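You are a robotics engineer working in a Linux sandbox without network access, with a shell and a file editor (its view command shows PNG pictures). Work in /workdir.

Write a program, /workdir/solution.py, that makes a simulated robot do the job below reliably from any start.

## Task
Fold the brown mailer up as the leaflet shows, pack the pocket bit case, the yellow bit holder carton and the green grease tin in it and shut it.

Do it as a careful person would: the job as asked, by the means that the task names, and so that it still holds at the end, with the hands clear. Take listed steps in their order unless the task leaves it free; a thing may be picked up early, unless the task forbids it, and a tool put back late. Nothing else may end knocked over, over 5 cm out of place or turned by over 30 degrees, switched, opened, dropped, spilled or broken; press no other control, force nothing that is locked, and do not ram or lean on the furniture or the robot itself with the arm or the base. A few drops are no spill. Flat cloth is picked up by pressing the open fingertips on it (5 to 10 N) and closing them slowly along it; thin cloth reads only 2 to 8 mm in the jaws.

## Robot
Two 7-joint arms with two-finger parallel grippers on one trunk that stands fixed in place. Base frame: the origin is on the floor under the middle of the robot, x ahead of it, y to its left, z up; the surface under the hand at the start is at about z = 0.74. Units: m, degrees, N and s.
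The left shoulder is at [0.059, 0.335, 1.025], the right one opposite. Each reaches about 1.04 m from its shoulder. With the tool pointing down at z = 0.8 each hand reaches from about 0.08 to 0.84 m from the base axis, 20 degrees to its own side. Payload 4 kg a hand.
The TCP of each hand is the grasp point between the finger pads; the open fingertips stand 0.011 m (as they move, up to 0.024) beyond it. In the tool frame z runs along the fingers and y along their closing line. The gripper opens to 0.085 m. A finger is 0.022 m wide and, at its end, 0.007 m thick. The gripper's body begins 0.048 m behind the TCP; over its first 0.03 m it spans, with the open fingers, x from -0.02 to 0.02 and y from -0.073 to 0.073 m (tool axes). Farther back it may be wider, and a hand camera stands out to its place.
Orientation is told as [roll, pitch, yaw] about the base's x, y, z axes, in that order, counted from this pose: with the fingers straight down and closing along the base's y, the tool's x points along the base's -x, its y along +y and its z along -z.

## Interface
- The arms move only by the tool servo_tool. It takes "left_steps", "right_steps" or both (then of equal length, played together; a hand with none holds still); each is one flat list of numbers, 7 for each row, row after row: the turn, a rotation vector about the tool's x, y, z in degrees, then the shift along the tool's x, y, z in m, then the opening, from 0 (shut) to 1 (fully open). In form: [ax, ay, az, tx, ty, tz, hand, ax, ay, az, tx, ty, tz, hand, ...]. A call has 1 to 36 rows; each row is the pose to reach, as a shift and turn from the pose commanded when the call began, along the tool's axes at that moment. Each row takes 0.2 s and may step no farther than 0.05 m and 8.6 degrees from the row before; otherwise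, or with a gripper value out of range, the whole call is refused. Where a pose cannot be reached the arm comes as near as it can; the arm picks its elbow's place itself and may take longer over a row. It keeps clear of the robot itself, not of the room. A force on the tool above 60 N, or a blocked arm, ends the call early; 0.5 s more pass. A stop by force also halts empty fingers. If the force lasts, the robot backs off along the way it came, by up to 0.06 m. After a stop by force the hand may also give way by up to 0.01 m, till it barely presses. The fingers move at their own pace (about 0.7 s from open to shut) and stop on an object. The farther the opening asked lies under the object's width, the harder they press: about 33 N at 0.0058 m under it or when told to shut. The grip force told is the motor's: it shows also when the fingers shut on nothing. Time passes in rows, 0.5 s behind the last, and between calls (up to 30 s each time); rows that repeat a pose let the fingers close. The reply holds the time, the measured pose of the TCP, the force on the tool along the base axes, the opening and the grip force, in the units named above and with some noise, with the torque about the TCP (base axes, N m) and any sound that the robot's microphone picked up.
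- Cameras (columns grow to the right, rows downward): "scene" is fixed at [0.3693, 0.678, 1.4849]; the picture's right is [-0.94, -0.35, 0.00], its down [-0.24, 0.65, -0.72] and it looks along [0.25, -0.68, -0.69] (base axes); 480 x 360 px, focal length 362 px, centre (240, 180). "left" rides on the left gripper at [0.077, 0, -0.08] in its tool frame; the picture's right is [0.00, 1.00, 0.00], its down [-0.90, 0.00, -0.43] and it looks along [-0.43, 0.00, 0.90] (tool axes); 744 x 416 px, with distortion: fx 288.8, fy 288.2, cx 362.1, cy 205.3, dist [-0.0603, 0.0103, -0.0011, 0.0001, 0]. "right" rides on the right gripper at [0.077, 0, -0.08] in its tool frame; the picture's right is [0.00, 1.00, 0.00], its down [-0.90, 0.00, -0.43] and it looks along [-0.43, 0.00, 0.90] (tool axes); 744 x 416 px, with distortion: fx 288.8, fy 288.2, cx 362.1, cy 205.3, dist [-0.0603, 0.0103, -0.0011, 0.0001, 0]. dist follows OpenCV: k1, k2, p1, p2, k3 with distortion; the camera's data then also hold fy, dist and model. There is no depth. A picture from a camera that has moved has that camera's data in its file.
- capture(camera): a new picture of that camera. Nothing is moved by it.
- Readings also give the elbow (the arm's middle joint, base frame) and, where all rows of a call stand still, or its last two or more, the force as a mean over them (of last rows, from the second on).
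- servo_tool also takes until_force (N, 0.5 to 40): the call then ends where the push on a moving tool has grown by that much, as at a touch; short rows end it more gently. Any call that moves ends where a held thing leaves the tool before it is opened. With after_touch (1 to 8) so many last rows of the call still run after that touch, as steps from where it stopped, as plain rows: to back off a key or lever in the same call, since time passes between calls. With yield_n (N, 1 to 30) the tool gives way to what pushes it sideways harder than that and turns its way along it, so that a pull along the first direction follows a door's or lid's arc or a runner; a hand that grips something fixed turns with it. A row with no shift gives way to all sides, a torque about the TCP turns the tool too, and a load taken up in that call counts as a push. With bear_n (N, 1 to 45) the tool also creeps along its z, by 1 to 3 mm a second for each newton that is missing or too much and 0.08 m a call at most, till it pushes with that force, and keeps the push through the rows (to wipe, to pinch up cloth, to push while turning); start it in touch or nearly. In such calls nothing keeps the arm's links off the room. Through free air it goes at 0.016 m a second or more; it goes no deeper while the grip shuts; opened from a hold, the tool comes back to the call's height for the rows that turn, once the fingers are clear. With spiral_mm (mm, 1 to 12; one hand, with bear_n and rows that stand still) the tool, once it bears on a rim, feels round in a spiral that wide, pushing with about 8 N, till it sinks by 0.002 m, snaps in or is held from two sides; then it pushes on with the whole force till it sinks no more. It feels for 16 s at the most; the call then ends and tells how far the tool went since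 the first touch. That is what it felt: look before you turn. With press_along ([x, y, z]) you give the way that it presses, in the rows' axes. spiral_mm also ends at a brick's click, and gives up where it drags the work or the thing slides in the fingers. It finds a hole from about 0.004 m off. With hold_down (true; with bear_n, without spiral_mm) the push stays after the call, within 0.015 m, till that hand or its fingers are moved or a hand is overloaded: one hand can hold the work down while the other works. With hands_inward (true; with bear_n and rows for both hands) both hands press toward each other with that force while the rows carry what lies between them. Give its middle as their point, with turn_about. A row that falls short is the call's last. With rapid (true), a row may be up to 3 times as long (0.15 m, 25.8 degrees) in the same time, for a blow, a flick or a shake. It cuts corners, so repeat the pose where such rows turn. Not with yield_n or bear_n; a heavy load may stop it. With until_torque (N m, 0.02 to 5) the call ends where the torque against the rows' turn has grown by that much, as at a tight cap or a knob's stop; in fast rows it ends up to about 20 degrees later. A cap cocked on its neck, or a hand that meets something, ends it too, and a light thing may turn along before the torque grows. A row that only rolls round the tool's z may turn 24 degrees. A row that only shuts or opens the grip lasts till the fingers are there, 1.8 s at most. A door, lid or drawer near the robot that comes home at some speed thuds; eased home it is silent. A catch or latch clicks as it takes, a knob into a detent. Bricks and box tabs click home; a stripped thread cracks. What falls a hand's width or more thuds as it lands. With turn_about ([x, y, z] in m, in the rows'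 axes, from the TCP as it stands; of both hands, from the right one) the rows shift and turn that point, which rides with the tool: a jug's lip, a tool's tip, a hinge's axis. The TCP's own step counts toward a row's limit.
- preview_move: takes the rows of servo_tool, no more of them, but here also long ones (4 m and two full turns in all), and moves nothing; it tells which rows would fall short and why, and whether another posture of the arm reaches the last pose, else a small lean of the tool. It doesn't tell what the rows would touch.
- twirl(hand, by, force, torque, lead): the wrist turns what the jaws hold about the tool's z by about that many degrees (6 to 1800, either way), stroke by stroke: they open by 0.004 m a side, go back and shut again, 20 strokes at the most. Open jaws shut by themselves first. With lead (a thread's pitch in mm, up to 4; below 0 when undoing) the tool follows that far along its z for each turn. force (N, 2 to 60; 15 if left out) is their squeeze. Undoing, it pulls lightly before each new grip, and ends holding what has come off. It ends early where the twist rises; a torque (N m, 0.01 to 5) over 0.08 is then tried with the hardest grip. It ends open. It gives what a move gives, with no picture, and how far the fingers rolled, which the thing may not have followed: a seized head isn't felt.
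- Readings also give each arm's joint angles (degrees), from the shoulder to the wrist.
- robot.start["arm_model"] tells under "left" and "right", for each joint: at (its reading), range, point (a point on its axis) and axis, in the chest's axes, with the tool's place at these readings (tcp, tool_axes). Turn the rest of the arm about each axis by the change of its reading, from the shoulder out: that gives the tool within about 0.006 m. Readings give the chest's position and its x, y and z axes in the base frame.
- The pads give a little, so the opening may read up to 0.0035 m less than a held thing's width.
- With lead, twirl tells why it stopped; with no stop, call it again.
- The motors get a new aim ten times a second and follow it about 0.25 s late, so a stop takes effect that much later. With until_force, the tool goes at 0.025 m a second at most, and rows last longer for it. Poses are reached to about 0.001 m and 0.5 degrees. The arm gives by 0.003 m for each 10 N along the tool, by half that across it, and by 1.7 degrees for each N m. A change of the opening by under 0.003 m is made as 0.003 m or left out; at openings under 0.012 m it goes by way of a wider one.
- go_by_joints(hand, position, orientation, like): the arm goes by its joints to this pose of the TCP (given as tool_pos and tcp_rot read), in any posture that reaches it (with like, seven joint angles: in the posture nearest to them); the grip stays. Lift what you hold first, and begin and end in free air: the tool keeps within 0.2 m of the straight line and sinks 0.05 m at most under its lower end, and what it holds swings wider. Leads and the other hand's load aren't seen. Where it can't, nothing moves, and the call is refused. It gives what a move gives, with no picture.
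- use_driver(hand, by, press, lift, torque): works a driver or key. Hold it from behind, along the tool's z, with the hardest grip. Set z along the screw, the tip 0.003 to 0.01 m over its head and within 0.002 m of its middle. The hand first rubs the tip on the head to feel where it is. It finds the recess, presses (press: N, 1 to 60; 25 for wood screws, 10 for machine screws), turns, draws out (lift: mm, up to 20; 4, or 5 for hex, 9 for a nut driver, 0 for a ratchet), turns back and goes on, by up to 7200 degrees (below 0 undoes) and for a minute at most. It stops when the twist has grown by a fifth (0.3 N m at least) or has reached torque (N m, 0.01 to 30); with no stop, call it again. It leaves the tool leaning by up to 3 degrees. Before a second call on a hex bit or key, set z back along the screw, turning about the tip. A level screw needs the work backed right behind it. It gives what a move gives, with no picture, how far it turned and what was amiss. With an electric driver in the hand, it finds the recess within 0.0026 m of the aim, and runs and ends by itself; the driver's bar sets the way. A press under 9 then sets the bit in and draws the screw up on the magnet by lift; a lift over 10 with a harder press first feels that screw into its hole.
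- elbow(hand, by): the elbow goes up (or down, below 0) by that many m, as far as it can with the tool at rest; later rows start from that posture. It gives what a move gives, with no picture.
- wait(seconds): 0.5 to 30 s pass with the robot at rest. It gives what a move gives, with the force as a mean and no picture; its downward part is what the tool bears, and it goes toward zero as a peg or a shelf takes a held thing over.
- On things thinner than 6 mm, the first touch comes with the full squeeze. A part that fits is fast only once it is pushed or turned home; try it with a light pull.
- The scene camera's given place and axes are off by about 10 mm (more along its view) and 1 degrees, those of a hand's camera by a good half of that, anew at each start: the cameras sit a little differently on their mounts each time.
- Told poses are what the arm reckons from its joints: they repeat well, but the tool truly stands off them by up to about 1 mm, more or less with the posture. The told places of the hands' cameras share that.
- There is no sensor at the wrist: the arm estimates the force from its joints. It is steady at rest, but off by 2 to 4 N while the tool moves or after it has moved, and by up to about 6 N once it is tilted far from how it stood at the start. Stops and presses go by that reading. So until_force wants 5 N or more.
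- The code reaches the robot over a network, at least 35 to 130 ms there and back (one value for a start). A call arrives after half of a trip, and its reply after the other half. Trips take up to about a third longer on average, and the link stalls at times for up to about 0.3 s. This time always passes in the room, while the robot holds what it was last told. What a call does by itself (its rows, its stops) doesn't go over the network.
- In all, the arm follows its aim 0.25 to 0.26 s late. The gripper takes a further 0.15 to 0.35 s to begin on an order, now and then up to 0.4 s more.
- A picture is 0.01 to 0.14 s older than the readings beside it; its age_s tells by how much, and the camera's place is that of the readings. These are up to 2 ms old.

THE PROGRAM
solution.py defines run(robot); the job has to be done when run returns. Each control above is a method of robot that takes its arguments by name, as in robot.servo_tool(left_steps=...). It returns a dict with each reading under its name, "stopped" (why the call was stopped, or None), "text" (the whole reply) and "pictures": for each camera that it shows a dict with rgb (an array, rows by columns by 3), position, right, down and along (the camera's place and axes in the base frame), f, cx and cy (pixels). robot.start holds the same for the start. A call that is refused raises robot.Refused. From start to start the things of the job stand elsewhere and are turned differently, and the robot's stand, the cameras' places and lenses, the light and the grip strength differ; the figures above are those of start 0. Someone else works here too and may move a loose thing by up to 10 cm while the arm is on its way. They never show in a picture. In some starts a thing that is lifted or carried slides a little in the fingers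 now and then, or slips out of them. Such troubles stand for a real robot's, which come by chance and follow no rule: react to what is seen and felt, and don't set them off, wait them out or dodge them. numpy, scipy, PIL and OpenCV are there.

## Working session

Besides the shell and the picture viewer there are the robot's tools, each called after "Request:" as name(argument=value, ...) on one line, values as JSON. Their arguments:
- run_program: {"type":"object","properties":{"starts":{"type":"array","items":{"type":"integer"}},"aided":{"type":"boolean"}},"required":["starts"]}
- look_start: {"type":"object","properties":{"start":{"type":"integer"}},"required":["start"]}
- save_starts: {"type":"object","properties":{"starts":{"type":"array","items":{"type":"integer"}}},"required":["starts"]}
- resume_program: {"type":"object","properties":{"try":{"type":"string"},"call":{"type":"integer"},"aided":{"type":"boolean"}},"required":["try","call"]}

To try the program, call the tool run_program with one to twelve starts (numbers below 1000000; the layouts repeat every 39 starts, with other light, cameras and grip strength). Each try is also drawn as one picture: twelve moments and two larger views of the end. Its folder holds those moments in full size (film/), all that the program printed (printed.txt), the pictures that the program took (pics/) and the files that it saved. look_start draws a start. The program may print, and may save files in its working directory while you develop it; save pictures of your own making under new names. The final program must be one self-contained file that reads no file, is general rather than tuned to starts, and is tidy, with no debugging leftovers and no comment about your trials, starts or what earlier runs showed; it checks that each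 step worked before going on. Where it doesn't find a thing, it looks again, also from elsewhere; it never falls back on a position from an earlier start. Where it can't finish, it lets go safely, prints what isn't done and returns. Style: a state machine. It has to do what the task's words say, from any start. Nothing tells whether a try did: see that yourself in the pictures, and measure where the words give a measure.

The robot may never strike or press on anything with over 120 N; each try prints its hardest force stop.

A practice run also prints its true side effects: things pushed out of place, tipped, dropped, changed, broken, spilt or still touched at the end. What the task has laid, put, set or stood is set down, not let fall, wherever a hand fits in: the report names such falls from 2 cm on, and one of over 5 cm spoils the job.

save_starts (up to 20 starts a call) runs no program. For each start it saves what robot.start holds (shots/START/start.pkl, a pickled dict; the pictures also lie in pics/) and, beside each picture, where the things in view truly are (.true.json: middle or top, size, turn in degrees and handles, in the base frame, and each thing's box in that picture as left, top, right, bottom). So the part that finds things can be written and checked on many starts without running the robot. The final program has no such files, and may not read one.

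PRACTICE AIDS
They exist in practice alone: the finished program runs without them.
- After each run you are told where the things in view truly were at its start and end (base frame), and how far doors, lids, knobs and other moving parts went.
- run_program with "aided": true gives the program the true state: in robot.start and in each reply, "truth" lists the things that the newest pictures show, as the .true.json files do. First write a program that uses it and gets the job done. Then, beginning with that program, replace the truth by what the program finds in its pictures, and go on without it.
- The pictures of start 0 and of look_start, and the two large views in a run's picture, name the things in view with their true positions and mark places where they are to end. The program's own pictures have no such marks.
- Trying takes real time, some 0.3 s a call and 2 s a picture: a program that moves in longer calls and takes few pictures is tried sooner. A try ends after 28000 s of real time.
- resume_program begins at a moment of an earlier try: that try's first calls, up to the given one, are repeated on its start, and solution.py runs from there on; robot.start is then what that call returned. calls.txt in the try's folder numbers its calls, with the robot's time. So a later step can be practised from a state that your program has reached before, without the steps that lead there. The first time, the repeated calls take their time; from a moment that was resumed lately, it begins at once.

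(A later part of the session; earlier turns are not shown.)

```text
truly, parts that move: brown mailer left inner wall turns from 90 (shut) to 0 (open) degrees: -0 at the start, -0 to 100.2 on the way, 85.6 at the end; brown mailer left wall top turns from 90 (shut) to 0 (open) degrees: -0 at the start, -0.1 to 99.2 on the way, 93.6 at the end; brown mailer left outer wall turns from 90 (shut) to 0 (open) degrees: -0 at the start, -0.1 to 90.4 on the way, 89.5 at the end; brown mailer left back ear turns from 90 (shut) to 0 (open) degrees: 0 at the start, -1.2 to 135.9 on the way, 89.5 at the end; brown mailer right front ear turns from 90 (shut) to 0 (open) degrees: -0 at the start, -68 to 148.1 on the way, 89.4 at the end; brown mailer left front ear turns from 90 (shut) to 0 (open) degrees: -0 at the start, -68 to 148.3 on the way, 89.4 at the end; brown mailer left lid wing turns from 90 (shut) to 0 (open) degrees: 0 at the start, 0 to 172 on the way, 93.4 at the end; brown mailer front wall turns from 90 (shut) to 0 (open) degrees: 0 at the start, -1.9 to 157.9 on the way, 89.1 at the end
The mailer is folded, packed and shut.

start 310: the program ran to its end; ended at 831 s after 469 calls; force stops 0; side effects: none; picture: runs/073_start310/film.png
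truly, at the start (base frame, m): brown mailer middle [0.566, -0.029, 0.741], turned -118.0 degrees; pocket bit case middle [0.569, 0.277, 0.748], turned 166.0 degrees; brown mailer inside top [0.57, -0.031, 0.743], turned -118.0 degrees; yellow bit holder carton middle [0.91, -0.333, 0.748], turned -52.0 degrees; green grease tin middle [0.677, -0.316, 0.748], turned -67.0 degrees; brown mailer left front ear middle [0.551, 0.112, 0.741], turned to -0.0 degrees (shut 90.0, open 0.0); brown mailer left outer wall middle [0.625, 0.084, 0.741], turned to -0.0 degrees (shut 90.0, open 0.0); brown mailer left wall top middle [0.64, 0.113, 0.741], turned to -0.0 degrees (shut 90.0, open 0.0); brown mailer left inner wall middle [0.655, 0.141, 0.741], turned to -0.0 degrees (shut 90.0, open 0.0); brown mailer front wall middle [0.495, 0.008, 0.741], turned to 0.0 degrees (shut 90.0, open 0.0); brown mailer left back ear middle [0.691, 0.039, 0.741], turned to 0.0 degrees (shut 90.0, open 0.0); brown mailer right inner wall middle [0.478, -0.199, 0.741], turned to -0.0 degrees (shut 90.0, open 0.0); brown mailer right wall top middle [0.492, -0.171, 0.741], turned to -0.0 degrees (shut 90.0, open 0.0); brown mailer back wall middle [0.638, -0.066, 0.741], turned to -0.0 degrees (shut 90.0, open 0.0); brown mailer right outer wall middle [0.507, -0.142, 0.741], turned to -0.0 degrees (shut 90.0, open 0.0); brown mailer right front ear middle [0.442, -0.096, 0.741], turned to -0.0 degrees (shut 90.0, open 0.0)
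truly, at the end (base frame, m): brown mailer middle [0.543, 0.001, 0.741], turned -94.0 degrees; pocket bit case middle [0.537, 0.024, 0.751], turned 88.0 degrees; brown mailer inside top [0.547, 0.001, 0.743], turned -94.0 degrees; yellow bit holder carton middle [0.537, 0.0, 0.768], turned -94.0 degrees; green grease tin middle [0.533, -0.05, 0.751], turned -69.0 degrees; brown mailer right wall top middle [0.536, -0.094, 0.799], turned to 93.8 degrees (shut 90.0, open 0.0); brown mailer left wall top middle [0.549, 0.096, 0.799], turned to 94.0 degrees (shut 90.0, open 0.0); brown mailer right outer wall middle [0.536, -0.097, 0.771], turned to 89.5 degrees (shut 90.0, open 0.0); brown mailer left outer wall middle [0.549, 0.1, 0.771], turned to 89.5 degrees (shut 90.0, open 0.0); brown mailer right lid wing middle [0.538, -0.084, 0.776], turned to 94.1 degrees (shut 90.0, open 0.0); brown mailer right inner wall middle [0.536, -0.09, 0.771], turned to 85.5 degrees (shut 90.0, open 0.0); brown mailer left inner wall middle [0.549, 0.093, 0.771], turned to 85.3 degrees (shut 90.0, open 0.0); brown mailer left lid wing middle [0.549, 0.086, 0.776], turned to 94.9 degrees (shut 90.0, open 0.0); brown mailer right back ear middle [0.564, -0.095, 0.769], turned to 89.5 degrees (shut 90.0, open 0.0); brown mailer lid middle [0.543, 0.001, 0.797], turned to 91.3 degrees (shut 90.0, open 0.0); brown mailer front wall middle [0.491, 0.005, 0.77], turned to 89.2 degrees (shut 90.0, open 0.0)
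truly, parts that move: brown mailer left front ear turns from 90 (shut) to 0 (open) degrees: -0 at the start, -57.4 to 147.9 on the way, 89.4 at the end; brown mailer left outer wall turns from 90 (shut) to 0 (open) degrees: -0 at the start, -0 to 90.4 on the way, 89.5 at the end; brown mailer left wall top turns from 90 (shut) to 0 (open) degrees: -0 at the start, -0.1 to 99.3 on the way, 94 at the end; brown mailer left inner wall turns from 90 (shut) to 0 (open) degrees: -0 at the start, -0 to 99.4 on the way, 85.3 at the end; brown mailer front wall turns from 90 (shut) to 0 (open) degrees: 0 at the start, -1.6 to 154.6 on the way, 89.2 at the end; brown mailer left back ear turns from 90 (shut) to 0 (open) degrees: 0 at the start, -1.3 to 138.6 on the way, 89.5 at the end; brown mailer right inner wall turns from 90 (shut) to 0 (open) degrees: -0 at the start, -0 to 109.5 on the way, 85.5 at the end; brown mailer right wall top turns from 90 (shut) to 0 (open) degrees: -0 at the start, -0.7 to 95.2 on the way, 93.8 at the end
pack: stopped in row 17 (left hand): the held thing left the tool; the commanded pose is now the measured one
pack: stopped in row 3 (right hand): the held thing left the tool; the commanded pose is now the measured one
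The mailer is folded, packed and shut.
```

```bash
cd /workdir; cp -r dev/src dev/src_073; ls runs/073_start310 runs/073_start310/film
```

```text
runs/073_start310:
calls.txt
film
film.png
pics
printed.txt
solution.py

runs/073_start310/film:
00_0s.png
01_38s.png
02_64s.png
03_107s.png
04_135s.png
05_202s.png
06_252s.png
07_350s.png
08_433s.png
09_598s.png
10_706s.png
11_831s.png
```

View /workdir/runs/073_start310/film.png

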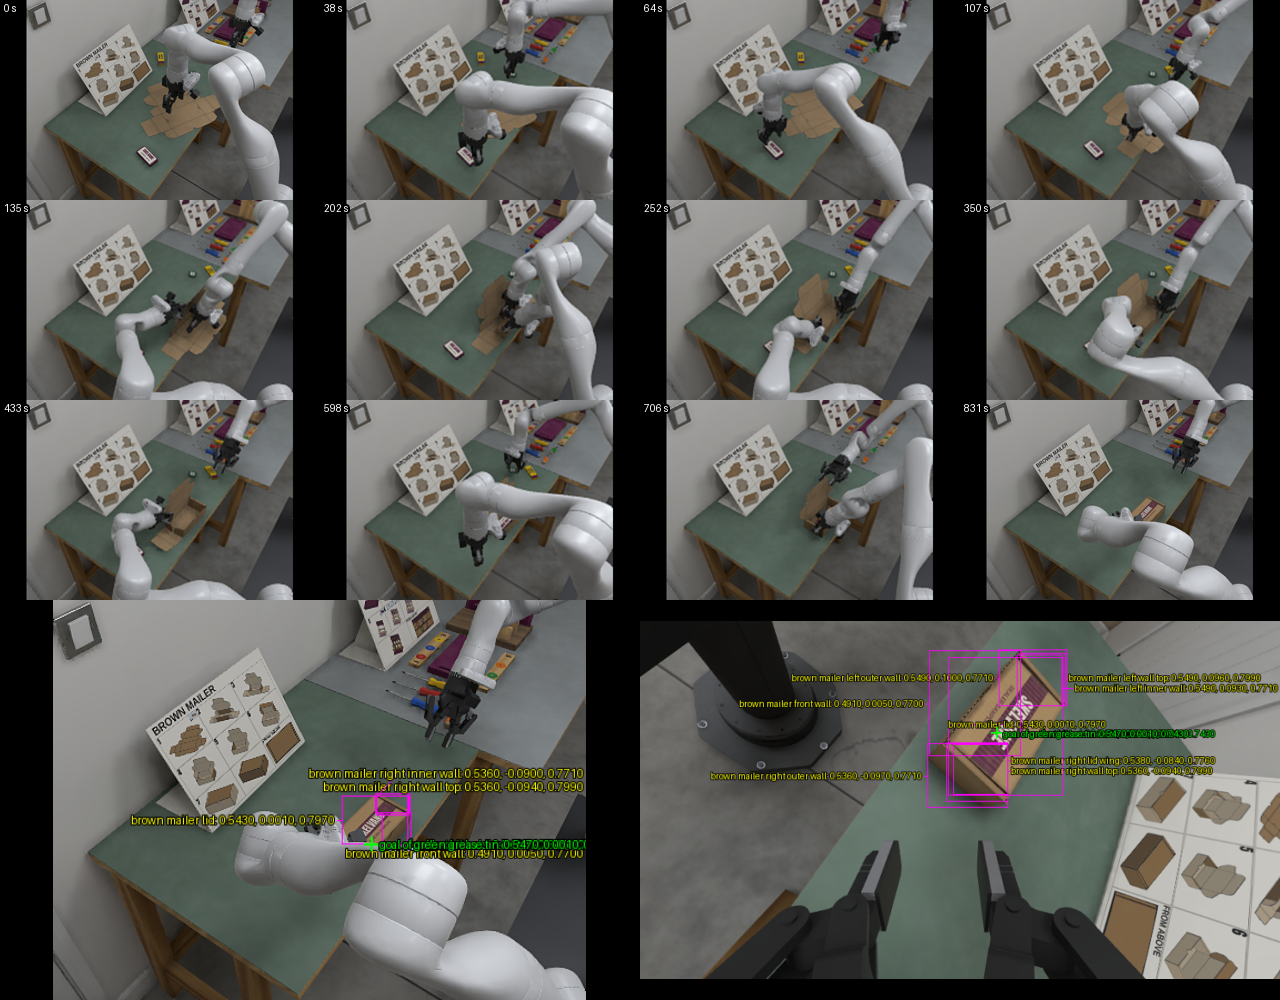

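Request:
run_program(starts=[312,315,316,317,319,322,323,326,328,331,337,339])

```text
start 312: the program ran to its end; ended at 720 s after 383 calls; force stops 0; side effects: none; picture: runs/074_start312/film.png
truly, at the start (base frame, m): brown mailer middle [0.589, 0.018, 0.741], turned -85.0 degrees; pocket bit case middle [0.532, 0.337, 0.748], turned -11.0 degrees; brown mailer inside top [0.593, 0.018, 0.743], turned -85.0 degrees; yellow bit holder carton middle [0.712, -0.355, 0.748], turned 133.0 degrees; green grease tin middle [0.851, -0.302, 0.748], turned -95.0 degrees; brown mailer right inner wall middle [0.607, -0.173, 0.741], turned to -0.0 degrees (shut 90.0, open 0.0); brown mailer left inner wall middle [0.572, 0.208, 0.741], turned to -0.0 degrees (shut 90.0, open 0.0); brown mailer left front ear middle [0.5, 0.127, 0.741], turned to -0.0 degrees (shut 90.0, open 0.0); brown mailer left wall top middle [0.575, 0.177, 0.741], turned to -0.0 degrees (shut 90.0, open 0.0); brown mailer left outer wall middle [0.578, 0.144, 0.741], turned to -0.0 degrees (shut 90.0, open 0.0); brown mailer right wall top middle [0.604, -0.142, 0.741], turned to -0.0 degrees (shut 90.0, open 0.0); brown mailer right outer wall middle [0.601, -0.109, 0.741], turned to -0.0 degrees (shut 90.0, open 0.0); brown mailer right front ear middle [0.521, -0.107, 0.741], turned to -0.0 degrees (shut 90.0, open 0.0); brown mailer left back ear middle [0.657, 0.142, 0.741], turned to 0.0 degrees (shut 90.0, open 0.0); orange stubby screwdriver middle [0.579, -0.505, 0.753], turned 7.0 degrees; brown mailer front wall middle [0.509, 0.01, 0.741], turned to 0.0 degrees (shut 90.0, open 0.0)
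truly, at the end (base frame, m): brown mailer middle [0.536, 0.001, 0.741], turned -92.0 degrees; pocket bit case middle [0.531, 0.027, 0.751], turned -92.0 degrees; brown mailer inside top [0.54, 0.001, 0.743], turned -92.0 degrees; yellow bit holder carton middle [0.529, 0.004, 0.768], turned 89.0 degrees; green grease tin middle [0.53, -0.047, 0.751], turned -102.0 degrees; brown mailer right wall top middle [0.532, -0.094, 0.799], turned to 93.8 degrees (shut 90.0, open 0.0); brown mailer left wall top middle [0.541, 0.096, 0.799], turned to 93.5 degrees (shut 90.0, open 0.0); brown mailer right outer wall middle [0.532, -0.097, 0.771], turned to 89.5 degrees (shut 90.0, open 0.0); brown mailer left outer wall middle [0.541, 0.1, 0.771], turned to 89.5 degrees (shut 90.0, open 0.0); brown mailer right lid wing middle [0.534, -0.085, 0.776], turned to 93.4 degrees (shut 90.0, open 0.0); brown mailer right inner wall middle [0.532, -0.09, 0.771], turned to 85.5 degrees (shut 90.0, open 0.0); brown mailer left lid wing middle [0.541, 0.087, 0.776], turned to 93.3 degrees (shut 90.0, open 0.0); brown mailer left inner wall middle [0.54, 0.092, 0.771], turned to 85.8 degrees (shut 90.0, open 0.0); brown mailer right back ear middle [0.561, -0.095, 0.769], turned to 89.5 degrees (shut 90.0, open 0.0); brown mailer lid middle [0.537, 0.001, 0.797], turned to 91.3 degrees (shut 90.0, open 0.0); brown mailer front wall middle [0.485, 0.003, 0.77], turned to 89.2 degrees (shut 90.0, open 0.0)
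truly, parts that move: brown mailer right inner wall turns from 90 (shut) to 0 (open) degrees: -0 at the start, -0 to 100.5 on the way, 85.5 at the end; brown mailer left inner wall turns from 90 (shut) to 0 (open) degrees: -0 at the start, -0 to 101 on the way, 85.8 at the end; brown mailer left front ear turns from 90 (shut) to 0 (open) degrees: -0 at the start, -40.2 to 151.7 on the way, 89.4 at the end; brown mailer left wall top turns from 90 (shut) to 0 (open) degrees: -0 at the start, -0.1 to 99.3 on the way, 93.5 at the end; brown mailer left outer wall turns from 90 (shut) to 0 (open) degrees: -0 at the start, -0.1 to 90.4 on the way, 89.5 at the end; brown mailer right wall top turns from 90 (shut) to 0 (open) degrees: -0 at the start, -0.6 to 98.8 on the way, 93.8 at the end; brown mailer right outer wall turns from 90 (shut) to 0 (open) degrees: -0 at the start, -0.1 to 90.5 on the way, 89.5 at the end; brown mailer right front ear turns from 90 (shut) to 0 (open) degrees: -0 at the start, -40.2 to 148.8 on the way, 89.4 at the end
The mailer is folded, packed and shut.

start 315: the program ran to its end; ended at 712 s after 397 calls; force stops 0; side effects: none; picture: runs/074_start315/film.png
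truly, at the start (base frame, m): brown mailer middle [0.6, 0.086, 0.741], turned -82.0 degrees; pocket bit case middle [0.603, 0.362, 0.748], turned -171.0 degrees; brown mailer inside top [0.604, 0.087, 0.743], turned -82.0 degrees; yellow bit holder carton middle [0.787, -0.091, 0.748], turned 10.0 degrees; green grease tin middle [0.511, -0.199, 0.748], turned -178.0 degrees; brown mailer left front ear middle [0.506, 0.192, 0.741], turned to -0.0 degrees (shut 90.0, open 0.0); brown mailer left wall top middle [0.578, 0.244, 0.741], turned to -0.0 degrees (shut 90.0, open 0.0); brown mailer left outer wall middle [0.583, 0.212, 0.741], turned to -0.0 degrees (shut 90.0, open 0.0); brown mailer left inner wall middle [0.574, 0.276, 0.741], turned to -0.0 degrees (shut 90.0, open 0.0); brown mailer front wall middle [0.52, 0.075, 0.741], turned to 0.0 degrees (shut 90.0, open 0.0); brown mailer right front ear middle [0.537, -0.041, 0.741], turned to -0.0 degrees (shut 90.0, open 0.0); brown mailer left back ear middle [0.662, 0.213, 0.741], turned to 0.0 degrees (shut 90.0, open 0.0); brown mailer right inner wall middle [0.625, -0.104, 0.741], turned to -0.0 degrees (shut 90.0, open 0.0); brown mailer right wall top middle [0.621, -0.072, 0.741], turned to -0.0 degrees (shut 90.0, open 0.0); brown mailer right outer wall middle [0.617, -0.04, 0.741], turned to -0.0 degrees (shut 90.0, open 0.0); brown mailer back wall middle [0.68, 0.097, 0.741], turned to -0.0 degrees (shut 90.0, open 0.0)
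truly, at the end (base frame, m): brown mailer middle [0.546, 0.007, 0.741], turned -93.0 degrees; pocket bit case middle [0.54, 0.03, 0.751], turned -92.0 degrees; brown mailer inside top [0.55, 0.007, 0.743], turned -93.0 degrees; yellow bit holder carton middle [0.541, 0.006, 0.768], turned 88.0 degrees; green grease tin middle [0.539, -0.044, 0.751], turned 178.0 degrees; brown mailer right wall top middle [0.541, -0.088, 0.799], turned to 93.2 degrees (shut 90.0, open 0.0); brown mailer left wall top middle [0.552, 0.102, 0.799], turned to 93.3 degrees (shut 90.0, open 0.0); brown mailer right outer wall middle [0.541, -0.091, 0.771], turned to 89.5 degrees (shut 90.0, open 0.0); brown mailer left outer wall middle [0.552, 0.105, 0.771], turned to 89.5 degrees (shut 90.0, open 0.0); brown mailer right lid wing middle [0.543, -0.079, 0.776], turned to 93.4 degrees (shut 90.0, open 0.0); brown mailer right inner wall middle [0.541, -0.084, 0.771], turned to 86.1 degrees (shut 90.0, open 0.0); brown mailer left lid wing middle [0.553, 0.093, 0.776], turned to 93.6 degrees (shut 90.0, open 0.0); brown mailer left inner wall middle [0.552, 0.098, 0.771], turned to 86.0 degrees (shut 90.0, open 0.0); brown mailer lid middle [0.547, 0.007, 0.797], turned to 91.4 degrees (shut 90.0, open 0.0); brown mailer front wall middle [0.495, 0.01, 0.77], turned to 89.2 degrees (shut 90.0, open 0.0); brown mailer tuck flap middle [0.498, 0.01, 0.769], turned to 88.1 degrees (shut 90.0, open 0.0)
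truly, parts that move: brown mailer left front ear turns from 90 (shut) to 0 (open) degrees: -0 at the start, -54.7 to 148.4 on the way, 89.4 at the end; brown mailer left wall top turns from 90 (shut) to 0 (open) degrees: -0 at the start, -0.1 to 99.2 on the way, 93.3 at the end; brown mailer left outer wall turns from 90 (shut) to 0 (open) degrees: -0 at the start, -0.1 to 90.4 on the way, 89.5 at the end; brown mailer left inner wall turns from 90 (shut) to 0 (open) degrees: -0 at the start, -0 to 109.8 on the way, 86 at the end; brown mailer front wall turns from 90 (shut) to 0 (open) degrees: 0 at the start, -1.7 to 153.8 on the way, 89.2 at the end; brown mailer right front ear turns from 90 (shut) to 0 (open) degrees: -0 at the start, -54.7 to 148.9 on the way, 89.4 at the end; brown mailer left back ear turns from 90 (shut) to 0 (open) degrees: 0 at the start, -1.3 to 137.7 on the way, 89.4 at the end; brown mailer right inner wall turns from 90 (shut) to 0 (open) degrees: -0 at the start, -0 to 110.2 on the way, 86.1 at the end
The mailer is folded, packed and shut.

start 316: the program ran to its end; ended at 703 s after 392 calls; force stops 0; side effects: none; picture: runs/074_start316/film.png
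truly, at the start (base frame, m): brown mailer middle [0.613, 0.048, 0.741], turned 66.0 degrees; pocket bit case middle [0.52, 0.367, 0.748], turned -51.0 degrees; brown mailer inside top [0.609, 0.05, 0.743], turned 66.0 degrees; yellow bit holder carton middle [0.609, -0.33, 0.748], turned -135.0 degrees; green grease tin middle [0.738, -0.187, 0.748], turned 145.0 degrees; brown mailer left inner wall middle [0.535, -0.127, 0.741], turned to -0.0 degrees (shut 90.0, open 0.0); brown mailer left wall top middle [0.548, -0.098, 0.741], turned to -0.0 degrees (shut 90.0, open 0.0); brown mailer left outer wall middle [0.561, -0.069, 0.741], turned to -0.0 degrees (shut 90.0, open 0.0); brown mailer left back ear middle [0.493, -0.027, 0.741], turned to 0.0 degrees (shut 90.0, open 0.0); brown mailer left front ear middle [0.637, -0.091, 0.741], turned to -0.0 degrees (shut 90.0, open 0.0); brown mailer left lid wing middle [0.423, 0.014, 0.741], turned to 0.0 degrees (shut 90.0, open 0.0); brown mailer tuck flap middle [0.398, 0.143, 0.741], turned to -0.0 degrees (shut 90.0, open 0.0); brown mailer right lid wing middle [0.51, 0.212, 0.741], turned to 0.0 degrees (shut 90.0, open 0.0); brown mailer lid middle [0.467, 0.113, 0.741], turned to -0.0 degrees (shut 90.0, open 0.0); brown mailer back wall middle [0.539, 0.081, 0.741], turned to -0.0 degrees (shut 90.0, open 0.0); brown mailer front wall middle [0.686, 0.016, 0.741], turned to 0.0 degrees (shut 90.0, open 0.0)
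truly, at the end (base frame, m): brown mailer middle [0.506, 0.012, 0.741], turned -87.0 degrees; pocket bit case middle [0.498, 0.038, 0.751], turned -84.0 degrees; brown mailer inside top [0.51, 0.012, 0.743], turned -87.0 degrees; yellow bit holder carton middle [0.502, 0.014, 0.768], turned -85.0 degrees; green grease tin middle [0.504, -0.035, 0.751], turned 146.0 degrees; brown mailer left wall top middle [0.501, 0.107, 0.799], turned to 93.0 degrees (shut 90.0, open 0.0); brown mailer right wall top middle [0.511, -0.083, 0.799], turned to 93.0 degrees (shut 90.0, open 0.0); brown mailer left outer wall middle [0.501, 0.11, 0.771], turned to 89.5 degrees (shut 90.0, open 0.0); brown mailer right outer wall middle [0.511, -0.086, 0.771], turned to 89.5 degrees (shut 90.0, open 0.0); brown mailer left lid wing middle [0.502, 0.098, 0.776], turned to 93.0 degrees (shut 90.0, open 0.0); brown mailer left inner wall middle [0.501, 0.103, 0.771], turned to 86.3 degrees (shut 90.0, open 0.0); brown mailer right lid wing middle [0.511, -0.074, 0.776], turned to 93.1 degrees (shut 90.0, open 0.0); brown mailer right inner wall middle [0.511, -0.079, 0.771], turned to 86.3 degrees (shut 90.0, open 0.0); brown mailer right back ear middle [0.539, -0.082, 0.769], turned to 89.5 degrees (shut 90.0, open 0.0); brown mailer lid middle [0.506, 0.012, 0.797], turned to 91.4 degrees (shut 90.0, open 0.0); brown mailer front wall middle [0.454, 0.009, 0.77], turned to 89.2 degrees (shut 90.0, open 0.0)
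truly, parts that move: brown mailer left inner wall turns from 90 (shut) to 0 (open) degrees: -0 at the start, -0 to 109.9 on the way, 86.3 at the end; brown mailer left wall top turns from 90 (shut) to 0 (open) degrees: -0 at the start, -0.1 to 99.3 on the way, 93 at the end; brown mailer left outer wall turns from 90 (shut) to 0 (open) degrees: -0 at the start, -0.1 to 90.4 on the way, 89.5 at the end; brown mailer left back ear turns from 90 (shut) to 0 (open) degrees: 0 at the start, -1.2 to 142.2 on the way, 89.4 at the end; brown mailer left front ear turns from 90 (shut) to 0 (open) degrees: -0 at the start, -68.4 to 148.4 on the way, 89.4 at the end; brown mailer left lid wing turns from 90 (shut) to 0 (open) degrees: 0 at the start, -0.3 to 172 on the way, 93 at the end; brown mailer tuck flap turns from 90 (shut) to 0 (open) degrees: -0 at the start, -0 to 110.7 on the way, 88.1 at the end; brown mailer right lid wing turns from 90 (shut) to 0 (open) degrees: 0 at the start, 0 to 172 on the way, 93.1 at the end
The mailer is folded, packed and shut.

start 317: the program ran to its end; ended at 722 s after 413 calls; force stops 0; side effects: none; picture: runs/074_start317/film.png
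truly, at the start (base frame, m): brown mailer middle [0.537, 0.025, 0.741], turned -88.0 degrees; pocket bit case middle [0.727, 0.31, 0.748], turned -113.0 degrees; brown mailer inside top [0.541, 0.026, 0.743], turned -88.0 degrees; yellow bit holder carton middle [0.484, -0.296, 0.748], turned -2.0 degrees; green grease tin middle [0.755, -0.185, 0.748], turned -97.0 degrees; brown mailer left outer wall middle [0.533, 0.153, 0.741], turned to -0.0 degrees (shut 90.0, open 0.0); brown mailer left wall top middle [0.532, 0.185, 0.741], turned to -0.0 degrees (shut 90.0, open 0.0); brown mailer left inner wall middle [0.531, 0.217, 0.741], turned to -0.0 degrees (shut 90.0, open 0.0); brown mailer left front ear middle [0.454, 0.14, 0.741], turned to -0.0 degrees (shut 90.0, open 0.0); brown mailer left back ear middle [0.612, 0.145, 0.741], turned to 0.0 degrees (shut 90.0, open 0.0); brown mailer right inner wall middle [0.543, -0.166, 0.741], turned to -0.0 degrees (shut 90.0, open 0.0); brown mailer front wall middle [0.457, 0.023, 0.741], turned to 0.0 degrees (shut 90.0, open 0.0); brown mailer back wall middle [0.617, 0.028, 0.741], turned to -0.0 degrees (shut 90.0, open 0.0); brown mailer right wall top middle [0.542, -0.134, 0.741], turned to -0.0 degrees (shut 90.0, open 0.0); brown mailer left lid wing middle [0.693, 0.139, 0.741], turned to 0.0 degrees (shut 90.0, open 0.0); brown mailer right outer wall middle [0.541, -0.102, 0.741], turned to -0.0 degrees (shut 90.0, open 0.0)
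truly, at the end (base frame, m): brown mailer middle [0.503, 0.006, 0.741], turned -93.0 degrees; pocket bit case middle [0.498, 0.03, 0.751], turned -92.0 degrees; brown mailer inside top [0.507, 0.006, 0.743], turned -93.0 degrees; yellow bit holder carton middle [0.495, 0.002, 0.768], turned -92.0 degrees; green grease tin middle [0.495, -0.043, 0.751], turned -101.0 degrees; brown mailer right wall top middle [0.498, -0.089, 0.799], turned to 93.0 degrees (shut 90.0, open 0.0); brown mailer left wall top middle [0.509, 0.101, 0.799], turned to 93.3 degrees (shut 90.0, open 0.0); brown mailer right outer wall middle [0.498, -0.092, 0.771], turned to 89.5 degrees (shut 90.0, open 0.0); brown mailer left outer wall middle [0.509, 0.105, 0.771], turned to 89.5 degrees (shut 90.0, open 0.0); brown mailer right lid wing middle [0.5, -0.08, 0.776], turned to 92.8 degrees (shut 90.0, open 0.0); brown mailer right inner wall middle [0.498, -0.085, 0.771], turned to 86.3 degrees (shut 90.0, open 0.0); brown mailer left lid wing middle [0.509, 0.092, 0.776], turned to 93.2 degrees (shut 90.0, open 0.0); brown mailer left inner wall middle [0.509, 0.098, 0.771], turned to 85.9 degrees (shut 90.0, open 0.0); brown mailer lid middle [0.504, 0.006, 0.797], turned to 91.3 degrees (shut 90.0, open 0.0); brown mailer front wall middle [0.452, 0.009, 0.77], turned to 89.2 degrees (shut 90.0, open 0.0); brown mailer tuck flap middle [0.455, 0.009, 0.769], turned to 88.2 degrees (shut 90.0, open 0.0)
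truly, parts that move: brown mailer left outer wall turns from 90 (shut) to 0 (open) degrees: -0 at the start, -0.1 to 90.4 on the way, 89.5 at the end; brown mailer left wall top turns from 90 (shut) to 0 (open) degrees: -0 at the start, -0.1 to 98.5 on the way, 93.3 at the end; brown mailer left inner wall turns from 90 (shut) to 0 (open) degrees: -0 at the start, -0 to 110.1 on the way, 85.9 at the end; brown mailer left front ear turns from 90 (shut) to 0 (open) degrees: -0 at the start, -46.5 to 152.7 on the way, 89.4 at the end; brown mailer left back ear turns from 90 (shut) to 0 (open) degrees: 0 at the start, -1.2 to 140.4 on the way, 89.5 at the end; brown mailer right inner wall turns from 90 (shut) to 0 (open) degrees: -0 at the start, -0 to 109.8 on the way, 86.3 at the end; brown mailer front wall turns from 90 (shut) to 0 (open) degrees: 0 at the start, -1.6 to 151.4 on the way, 89.2 at the end; brown mailer back wall turns from 90 (shut) to 0 (open) degrees: -0 at the start, -0.9 to 92.5 on the way, 91.2 at the end
pack: stopped in row 12 (right hand): the held thing left the tool; the commanded pose is now the measured one
The mailer is folded, packed and shut.

start 319: the program ran to its end; ended at 719 s after 398 calls; force stops 0; side effects: none; picture: runs/074_start319/film.png
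truly, at the start (base frame, m): brown mailer middle [0.528, -0.025, 0.741], turned -59.0 degrees; pocket bit case middle [0.481, 0.35, 0.748], turned 48.0 degrees; brown mailer inside top [0.532, -0.023, 0.743], turned -59.0 degrees; yellow bit holder carton middle [0.533, -0.306, 0.748], turned 83.0 degrees; green grease tin middle [0.721, -0.25, 0.748], turned -40.0 degrees; brown mailer right front ear middle [0.522, -0.166, 0.741], turned to -0.0 degrees (shut 90.0, open 0.0); brown mailer left back ear middle [0.535, 0.116, 0.741], turned to 0.0 degrees (shut 90.0, open 0.0); brown mailer left wall top middle [0.445, 0.111, 0.741], turned to -0.0 degrees (shut 90.0, open 0.0); brown mailer left inner wall middle [0.429, 0.138, 0.741], turned to -0.0 degrees (shut 90.0, open 0.0); brown mailer left lid wing middle [0.608, 0.15, 0.741], turned to 0.0 degrees (shut 90.0, open 0.0); brown mailer left outer wall middle [0.462, 0.084, 0.741], turned to -0.0 degrees (shut 90.0, open 0.0); brown mailer right inner wall middle [0.628, -0.188, 0.741], turned to -0.0 degrees (shut 90.0, open 0.0); brown mailer right wall top middle [0.612, -0.161, 0.741], turned to -0.0 degrees (shut 90.0, open 0.0); brown mailer right outer wall middle [0.595, -0.134, 0.741], turned to -0.0 degrees (shut 90.0, open 0.0); brown mailer front wall middle [0.46, -0.067, 0.741], turned to 0.0 degrees (shut 90.0, open 0.0); orange stubby screwdriver middle [0.529, -0.505, 0.753], turned 7.0 degrees
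truly, at the end (base frame, m): brown mailer middle [0.507, 0.003, 0.741], turned -91.0 degrees; pocket bit case middle [0.501, 0.027, 0.751], turned 91.0 degrees; brown mailer inside top [0.511, 0.003, 0.743], turned -91.0 degrees; yellow bit holder carton middle [0.502, 0.0, 0.768], turned 90.0 degrees; green grease tin middle [0.5, -0.046, 0.751], turned -44.0 degrees; brown mailer right wall top middle [0.506, -0.092, 0.799], turned to 92.1 degrees (shut 90.0, open 0.0); brown mailer left wall top middle [0.508, 0.099, 0.799], turned to 93.2 degrees (shut 90.0, open 0.0); brown mailer right outer wall middle [0.506, -0.095, 0.771], turned to 89.5 degrees (shut 90.0, open 0.0); brown mailer left outer wall middle [0.508, 0.102, 0.771], turned to 89.5 degrees (shut 90.0, open 0.0); brown mailer right lid wing middle [0.508, -0.082, 0.776], turned to 93.0 degrees (shut 90.0, open 0.0); brown mailer right inner wall middle [0.506, -0.088, 0.771], turned to 87.2 degrees (shut 90.0, open 0.0); brown mailer left lid wing middle [0.509, 0.089, 0.776], turned to 93.4 degrees (shut 90.0, open 0.0); brown mailer left inner wall middle [0.508, 0.095, 0.771], turned to 86.1 degrees (shut 90.0, open 0.0); brown mailer right back ear middle [0.535, -0.092, 0.769], turned to 89.5 degrees (shut 90.0, open 0.0); brown mailer lid middle [0.508, 0.003, 0.797], turned to 91.4 degrees (shut 90.0, open 0.0); brown mailer front wall middle [0.455, 0.004, 0.77], turned to 89.2 degrees (shut 90.0, open 0.0)
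truly, parts that move: brown mailer right front ear turns from 90 (shut) to 0 (open) degrees: -0 at the start, -68.2 to 149.7 on the way, 89.4 at the end; brown mailer left back ear turns from 90 (shut) to 0 (open) degrees: 0 at the start, -1.2 to 142.2 on the way, 89.4 at the end; brown mailer left wall top turns from 90 (shut) to 0 (open) degrees: -0 at the start, -0.1 to 99.2 on the way, 93.2 at the end; brown mailer left inner wall turns from 90 (shut) to 0 (open) degrees: -0 at the start, -0 to 100.9 on the way, 86.1 at the end; brown mailer left lid wing turns from 90 (shut) to 0 (open) degrees: 0 at the start, -0.3 to 172 on the way, 93.4 at the end; brown mailer left outer wall turns from 90 (shut) to 0 (open) degrees: -0 at the start, -0.1 to 90.4 on the way, 89.5 at the end; brown mailer right inner wall turns from 90 (shut) to 0 (open) degrees: -0 at the start, -0 to 109.6 on the way, 87.2 at the end; brown mailer right wall top turns from 90 (shut) to 0 (open) degrees: -0 at the start, -0.6 to 98.8 on the way, 92.1 at the end
The mailer is folded, packed and shut.

start 322: the program ran to its end; ended at 752 s after 397 calls; force stops 0; side effects: none; picture: runs/074_start322/film.png
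truly, at the start (base frame, m): brown mailer middle [0.559, 0.102, 0.741], turned -85.0 degrees; pocket bit case middle [0.672, 0.423, 0.748], turned 100.0 degrees; brown mailer inside top [0.563, 0.102, 0.743], turned -85.0 degrees; yellow bit holder carton middle [0.616, -0.202, 0.748], turned -21.0 degrees; green grease tin middle [0.796, -0.104, 0.748], turned 64.0 degrees; brown mailer left front ear middle [0.47, 0.212, 0.741], turned to -0.0 degrees (shut 90.0, open 0.0); brown mailer left wall top middle [0.545, 0.261, 0.741], turned to -0.0 degrees (shut 90.0, open 0.0); brown mailer left inner wall middle [0.543, 0.292, 0.741], turned to -0.0 degrees (shut 90.0, open 0.0); brown mailer left outer wall middle [0.548, 0.229, 0.741], turned to -0.0 degrees (shut 90.0, open 0.0); brown mailer left back ear middle [0.628, 0.225, 0.741], turned to 0.0 degrees (shut 90.0, open 0.0); brown mailer front wall middle [0.479, 0.095, 0.741], turned to 0.0 degrees (shut 90.0, open 0.0); brown mailer right front ear middle [0.49, -0.022, 0.741], turned to -0.0 degrees (shut 90.0, open 0.0); brown mailer right inner wall middle [0.575, -0.089, 0.741], turned to -0.0 degrees (shut 90.0, open 0.0); brown mailer back wall middle [0.639, 0.108, 0.741], turned to -0.0 degrees (shut 90.0, open 0.0); brown mailer right wall top middle [0.572, -0.058, 0.741], turned to -0.0 degrees (shut 90.0, open 0.0); brown mailer right outer wall middle [0.57, -0.025, 0.741], turned to -0.0 degrees (shut 90.0, open 0.0)
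truly, at the end (base frame, m): brown mailer middle [0.544, 0.011, 0.741], turned -94.0 degrees; pocket bit case middle [0.538, 0.032, 0.751], turned 87.0 degrees; brown mailer inside top [0.548, 0.01, 0.743], turned -94.0 degrees; yellow bit holder carton middle [0.538, 0.008, 0.768], turned -93.0 degrees; green grease tin middle [0.534, -0.042, 0.751], turned 58.0 degrees; brown mailer right wall top middle [0.537, -0.084, 0.799], turned to 93.2 degrees (shut 90.0, open 0.0); brown mailer left wall top middle [0.551, 0.106, 0.799], turned to 93.4 degrees (shut 90.0, open 0.0); brown mailer right outer wall middle [0.537, -0.088, 0.771], turned to 89.5 degrees (shut 90.0, open 0.0); brown mailer left outer wall middle [0.551, 0.109, 0.771], turned to 89.5 degrees (shut 90.0, open 0.0); brown mailer right lid wing middle [0.539, -0.075, 0.776], turned to 93.5 degrees (shut 90.0, open 0.0); brown mailer right inner wall middle [0.538, -0.081, 0.771], turned to 86.1 degrees (shut 90.0, open 0.0); brown mailer left lid wing middle [0.551, 0.096, 0.776], turned to 93.5 degrees (shut 90.0, open 0.0); brown mailer left inner wall middle [0.55, 0.102, 0.771], turned to 85.9 degrees (shut 90.0, open 0.0); brown mailer lid middle [0.544, 0.011, 0.797], turned to 91.3 degrees (shut 90.0, open 0.0); brown mailer front wall middle [0.492, 0.014, 0.77], turned to 89.2 degrees (shut 90.0, open 0.0); brown mailer tuck flap middle [0.495, 0.014, 0.769], turned to 88.2 degrees (shut 90.0, open 0.0)
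truly, parts that move: brown mailer left front ear turns from 90 (shut) to 0 (open) degrees: -0 at the start, -53.1 to 149.9 on the way, 89.4 at the end; brown mailer left wall top turns from 90 (shut) to 0 (open) degrees: -0 at the start, -0.3 to 99.3 on the way, 93.4 at the end; brown mailer left inner wall turns from 90 (shut) to 0 (open) degrees: -0 at the start, -0 to 110.1 on the way, 85.9 at the end; brown mailer left outer wall turns from 90 (shut) to 0 (open) degrees: -0 at the start, -0 to 90.4 on the way, 89.5 at the end; brown mailer left back ear turns from 90 (shut) to 0 (open) degrees: 0 at the start, -1.2 to 140.2 on the way, 89.5 at the end; brown mailer front wall turns from 90 (shut) to 0 (open) degrees: 0 at the start, -2 to 153.3 on the way, 89.2 at the end; brown mailer right front ear turns from 90 (shut) to 0 (open) degrees: -0 at the start, -53.1 to 149.4 on the way, 89.4 at the end; brown mailer right inner wall turns from 90 (shut) to 0 (open) degrees: -0 at the start, -0 to 109.7 on the way, 86.1 at the end
The mailer is folded, packed and shut.

start 323: the program ran to its end; ended at 713 s after 381 calls; force stops 0; side effects: none; picture: runs/074_start323/film.png
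truly, at the start (base frame, m): brown mailer middle [0.566, -0.179, 0.741], turned -61.0 degrees; pocket bit case middle [0.524, 0.261, 0.748], turned -79.0 degrees; brown mailer inside top [0.57, -0.177, 0.743], turned -61.0 degrees; yellow bit holder carton middle [0.584, -0.463, 0.748], turned 142.0 degrees; green grease tin middle [0.777, -0.351, 0.748], turned -39.0 degrees; brown mailer right front ear middle [0.555, -0.32, 0.741], turned to -0.0 degrees (shut 90.0, open 0.0); brown mailer left inner wall middle [0.473, -0.012, 0.741], turned to -0.0 degrees (shut 90.0, open 0.0); brown mailer left wall top middle [0.488, -0.039, 0.741], turned to -0.0 degrees (shut 90.0, open 0.0); brown mailer left front ear middle [0.44, -0.115, 0.741], turned to -0.0 degrees (shut 90.0, open 0.0); brown mailer left outer wall middle [0.504, -0.068, 0.741], turned to -0.0 degrees (shut 90.0, open 0.0); orange stubby screwdriver middle [0.529, -0.605, 0.753], turned 7.0 degrees; brown mailer right wall top middle [0.644, -0.318, 0.741], turned to -0.0 degrees (shut 90.0, open 0.0); brown mailer front wall middle [0.496, -0.218, 0.741], turned to 0.0 degrees (shut 90.0, open 0.0); brown mailer right outer wall middle [0.629, -0.29, 0.741], turned to -0.0 degrees (shut 90.0, open 0.0); brown mailer right inner wall middle [0.66, -0.346, 0.741], turned to -0.0 degrees (shut 90.0, open 0.0); brown mailer left back ear middle [0.578, -0.038, 0.741], turned to 0.0 degrees (shut 90.0, open 0.0)
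truly, at the end (base frame, m): brown mailer middle [0.501, 0.0, 0.741], turned -90.0 degrees; pocket bit case middle [0.493, 0.022, 0.751], turned -89.0 degrees; brown mailer inside top [0.505, 0.0, 0.743], turned -90.0 degrees; yellow bit holder carton middle [0.495, -0.004, 0.768], turned 91.0 degrees; green grease tin middle [0.495, -0.051, 0.751], turned -41.0 degrees; brown mailer left wall top middle [0.501, 0.096, 0.799], turned to 93.7 degrees (shut 90.0, open 0.0); brown mailer right wall top middle [0.501, -0.095, 0.799], turned to 93.1 degrees (shut 90.0, open 0.0); brown mailer left outer wall middle [0.501, 0.099, 0.771], turned to 89.5 degrees (shut 90.0, open 0.0); brown mailer right outer wall middle [0.501, -0.098, 0.771], turned to 89.5 degrees (shut 90.0, open 0.0); brown mailer left lid wing middle [0.502, 0.086, 0.776], turned to 93.5 degrees (shut 90.0, open 0.0); brown mailer left inner wall middle [0.501, 0.092, 0.771], turned to 85.6 degrees (shut 90.0, open 0.0); brown mailer right lid wing middle [0.502, -0.086, 0.776], turned to 93.1 degrees (shut 90.0, open 0.0); brown mailer right inner wall middle [0.501, -0.091, 0.771], turned to 86.2 degrees (shut 90.0, open 0.0); brown mailer right back ear middle [0.529, -0.095, 0.769], turned to 89.5 degrees (shut 90.0, open 0.0); brown mailer lid middle [0.501, 0.0, 0.797], turned to 91.4 degrees (shut 90.0, open 0.0); brown mailer front wall middle [0.449, 0.0, 0.77], turned to 89.2 degrees (shut 90.0, open 0.0)
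truly, parts that move: brown mailer right front ear turns from 90 (shut) to 0 (open) degrees: -0 at the start, -68 to 150 on the way, 89.4 at the end; brown mailer left inner wall turns from 90 (shut) to 0 (open) degrees: -0 at the start, -0 to 109.7 on the way, 85.6 at the end; brown mailer left wall top turns from 90 (shut) to 0 (open) degrees: -0 at the start, -0.1 to 99.3 on the way, 93.7 at the end; brown mailer left front ear turns from 90 (shut) to 0 (open) degrees: -0 at the start, -68 to 150.8 on the way, 89.4 at the end; brown mailer left outer wall turns from 90 (shut) to 0 (open) degrees: -0 at the start, -0.1 to 90.4 on the way, 89.5 at the end; brown mailer right wall top turns from 90 (shut) to 0 (open) degrees: -0 at the start, -0.6 to 98.9 on the way, 93.1 at the end; brown mailer front wall turns from 90 (shut) to 0 (open) degrees: 0 at the start, -1.9 to 157.8 on the way, 89.2 at the end; brown mailer right outer wall turns from 90 (shut) to 0 (open) degrees: -0 at the start, -0.1 to 90.4 on the way, 89.5 at the end
The mailer is folded, packed and shut.

start 326: the program ran to its end; ended at 696 s after 379 calls; force stops 0; side effects: none; picture: runs/074_start326/film.png
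truly, at the start (base frame, m): brown mailer middle [0.552, -0.058, 0.741], turned -85.0 degrees; pocket bit case middle [0.562, 0.26, 0.748], turned 103.0 degrees; brown mailer inside top [0.556, -0.058, 0.743], turned -85.0 degrees; yellow bit holder carton middle [0.587, -0.373, 0.748], turned 147.0 degrees; green grease tin middle [0.729, -0.263, 0.748], turned 164.0 degrees; brown mailer right inner wall middle [0.569, -0.249, 0.741], turned to -0.0 degrees (shut 90.0, open 0.0); brown mailer right wall top middle [0.566, -0.217, 0.741], turned to -0.0 degrees (shut 90.0, open 0.0); orange stubby screwdriver middle [0.579, -0.555, 0.753], turned 7.0 degrees; brown mailer right outer wall middle [0.563, -0.185, 0.741], turned to -0.0 degrees (shut 90.0, open 0.0); brown mailer right front ear middle [0.483, -0.182, 0.741], turned to -0.0 degrees (shut 90.0, open 0.0); brown mailer left front ear middle [0.463, 0.052, 0.741], turned to -0.0 degrees (shut 90.0, open 0.0); brown mailer left wall top middle [0.538, 0.101, 0.741], turned to -0.0 degrees (shut 90.0, open 0.0); brown mailer left inner wall middle [0.535, 0.133, 0.741], turned to -0.0 degrees (shut 90.0, open 0.0); brown mailer left outer wall middle [0.54, 0.069, 0.741], turned to -0.0 degrees (shut 90.0, open 0.0); brown mailer right back ear middle [0.641, -0.168, 0.741], turned to 0.0 degrees (shut 90.0, open 0.0); blue screwdriver middle [0.72, -0.565, 0.753], turned 88.0 degrees
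truly, at the end (base frame, m): brown mailer middle [0.542, -0.003, 0.741], turned -91.0 degrees; pocket bit case middle [0.536, 0.021, 0.751], turned 91.0 degrees; brown mailer inside top [0.546, -0.003, 0.743], turned -91.0 degrees; yellow bit holder carton middle [0.535, -0.005, 0.768], turned 90.0 degrees; green grease tin middle [0.537, -0.053, 0.751], turned 163.0 degrees; brown mailer left wall top middle [0.544, 0.093, 0.799], turned to 93.4 degrees (shut 90.0, open 0.0); brown mailer right wall top middle [0.541, -0.098, 0.799], turned to 92.2 degrees (shut 90.0, open 0.0); brown mailer left outer wall middle [0.544, 0.096, 0.771], turned to 89.5 degrees (shut 90.0, open 0.0); brown mailer right outer wall middle [0.541, -0.101, 0.771], turned to 89.5 degrees (shut 90.0, open 0.0); brown mailer left lid wing middle [0.545, 0.083, 0.776], turned to 93.6 degrees (shut 90.0, open 0.0); brown mailer left inner wall middle [0.544, 0.089, 0.771], turned to 85.9 degrees (shut 90.0, open 0.0); brown mailer right lid wing middle [0.542, -0.088, 0.776], turned to 92.9 degrees (shut 90.0, open 0.0); brown mailer right inner wall middle [0.541, -0.094, 0.771], turned to 87.1 degrees (shut 90.0, open 0.0); brown mailer right back ear middle [0.569, -0.098, 0.769], turned to 89.5 degrees (shut 90.0, open 0.0); brown mailer lid middle [0.543, -0.003, 0.797], turned to 91.3 degrees (shut 90.0, open 0.0); brown mailer front wall middle [0.49, -0.002, 0.77], turned to 89.2 degrees (shut 90.0, open 0.0)
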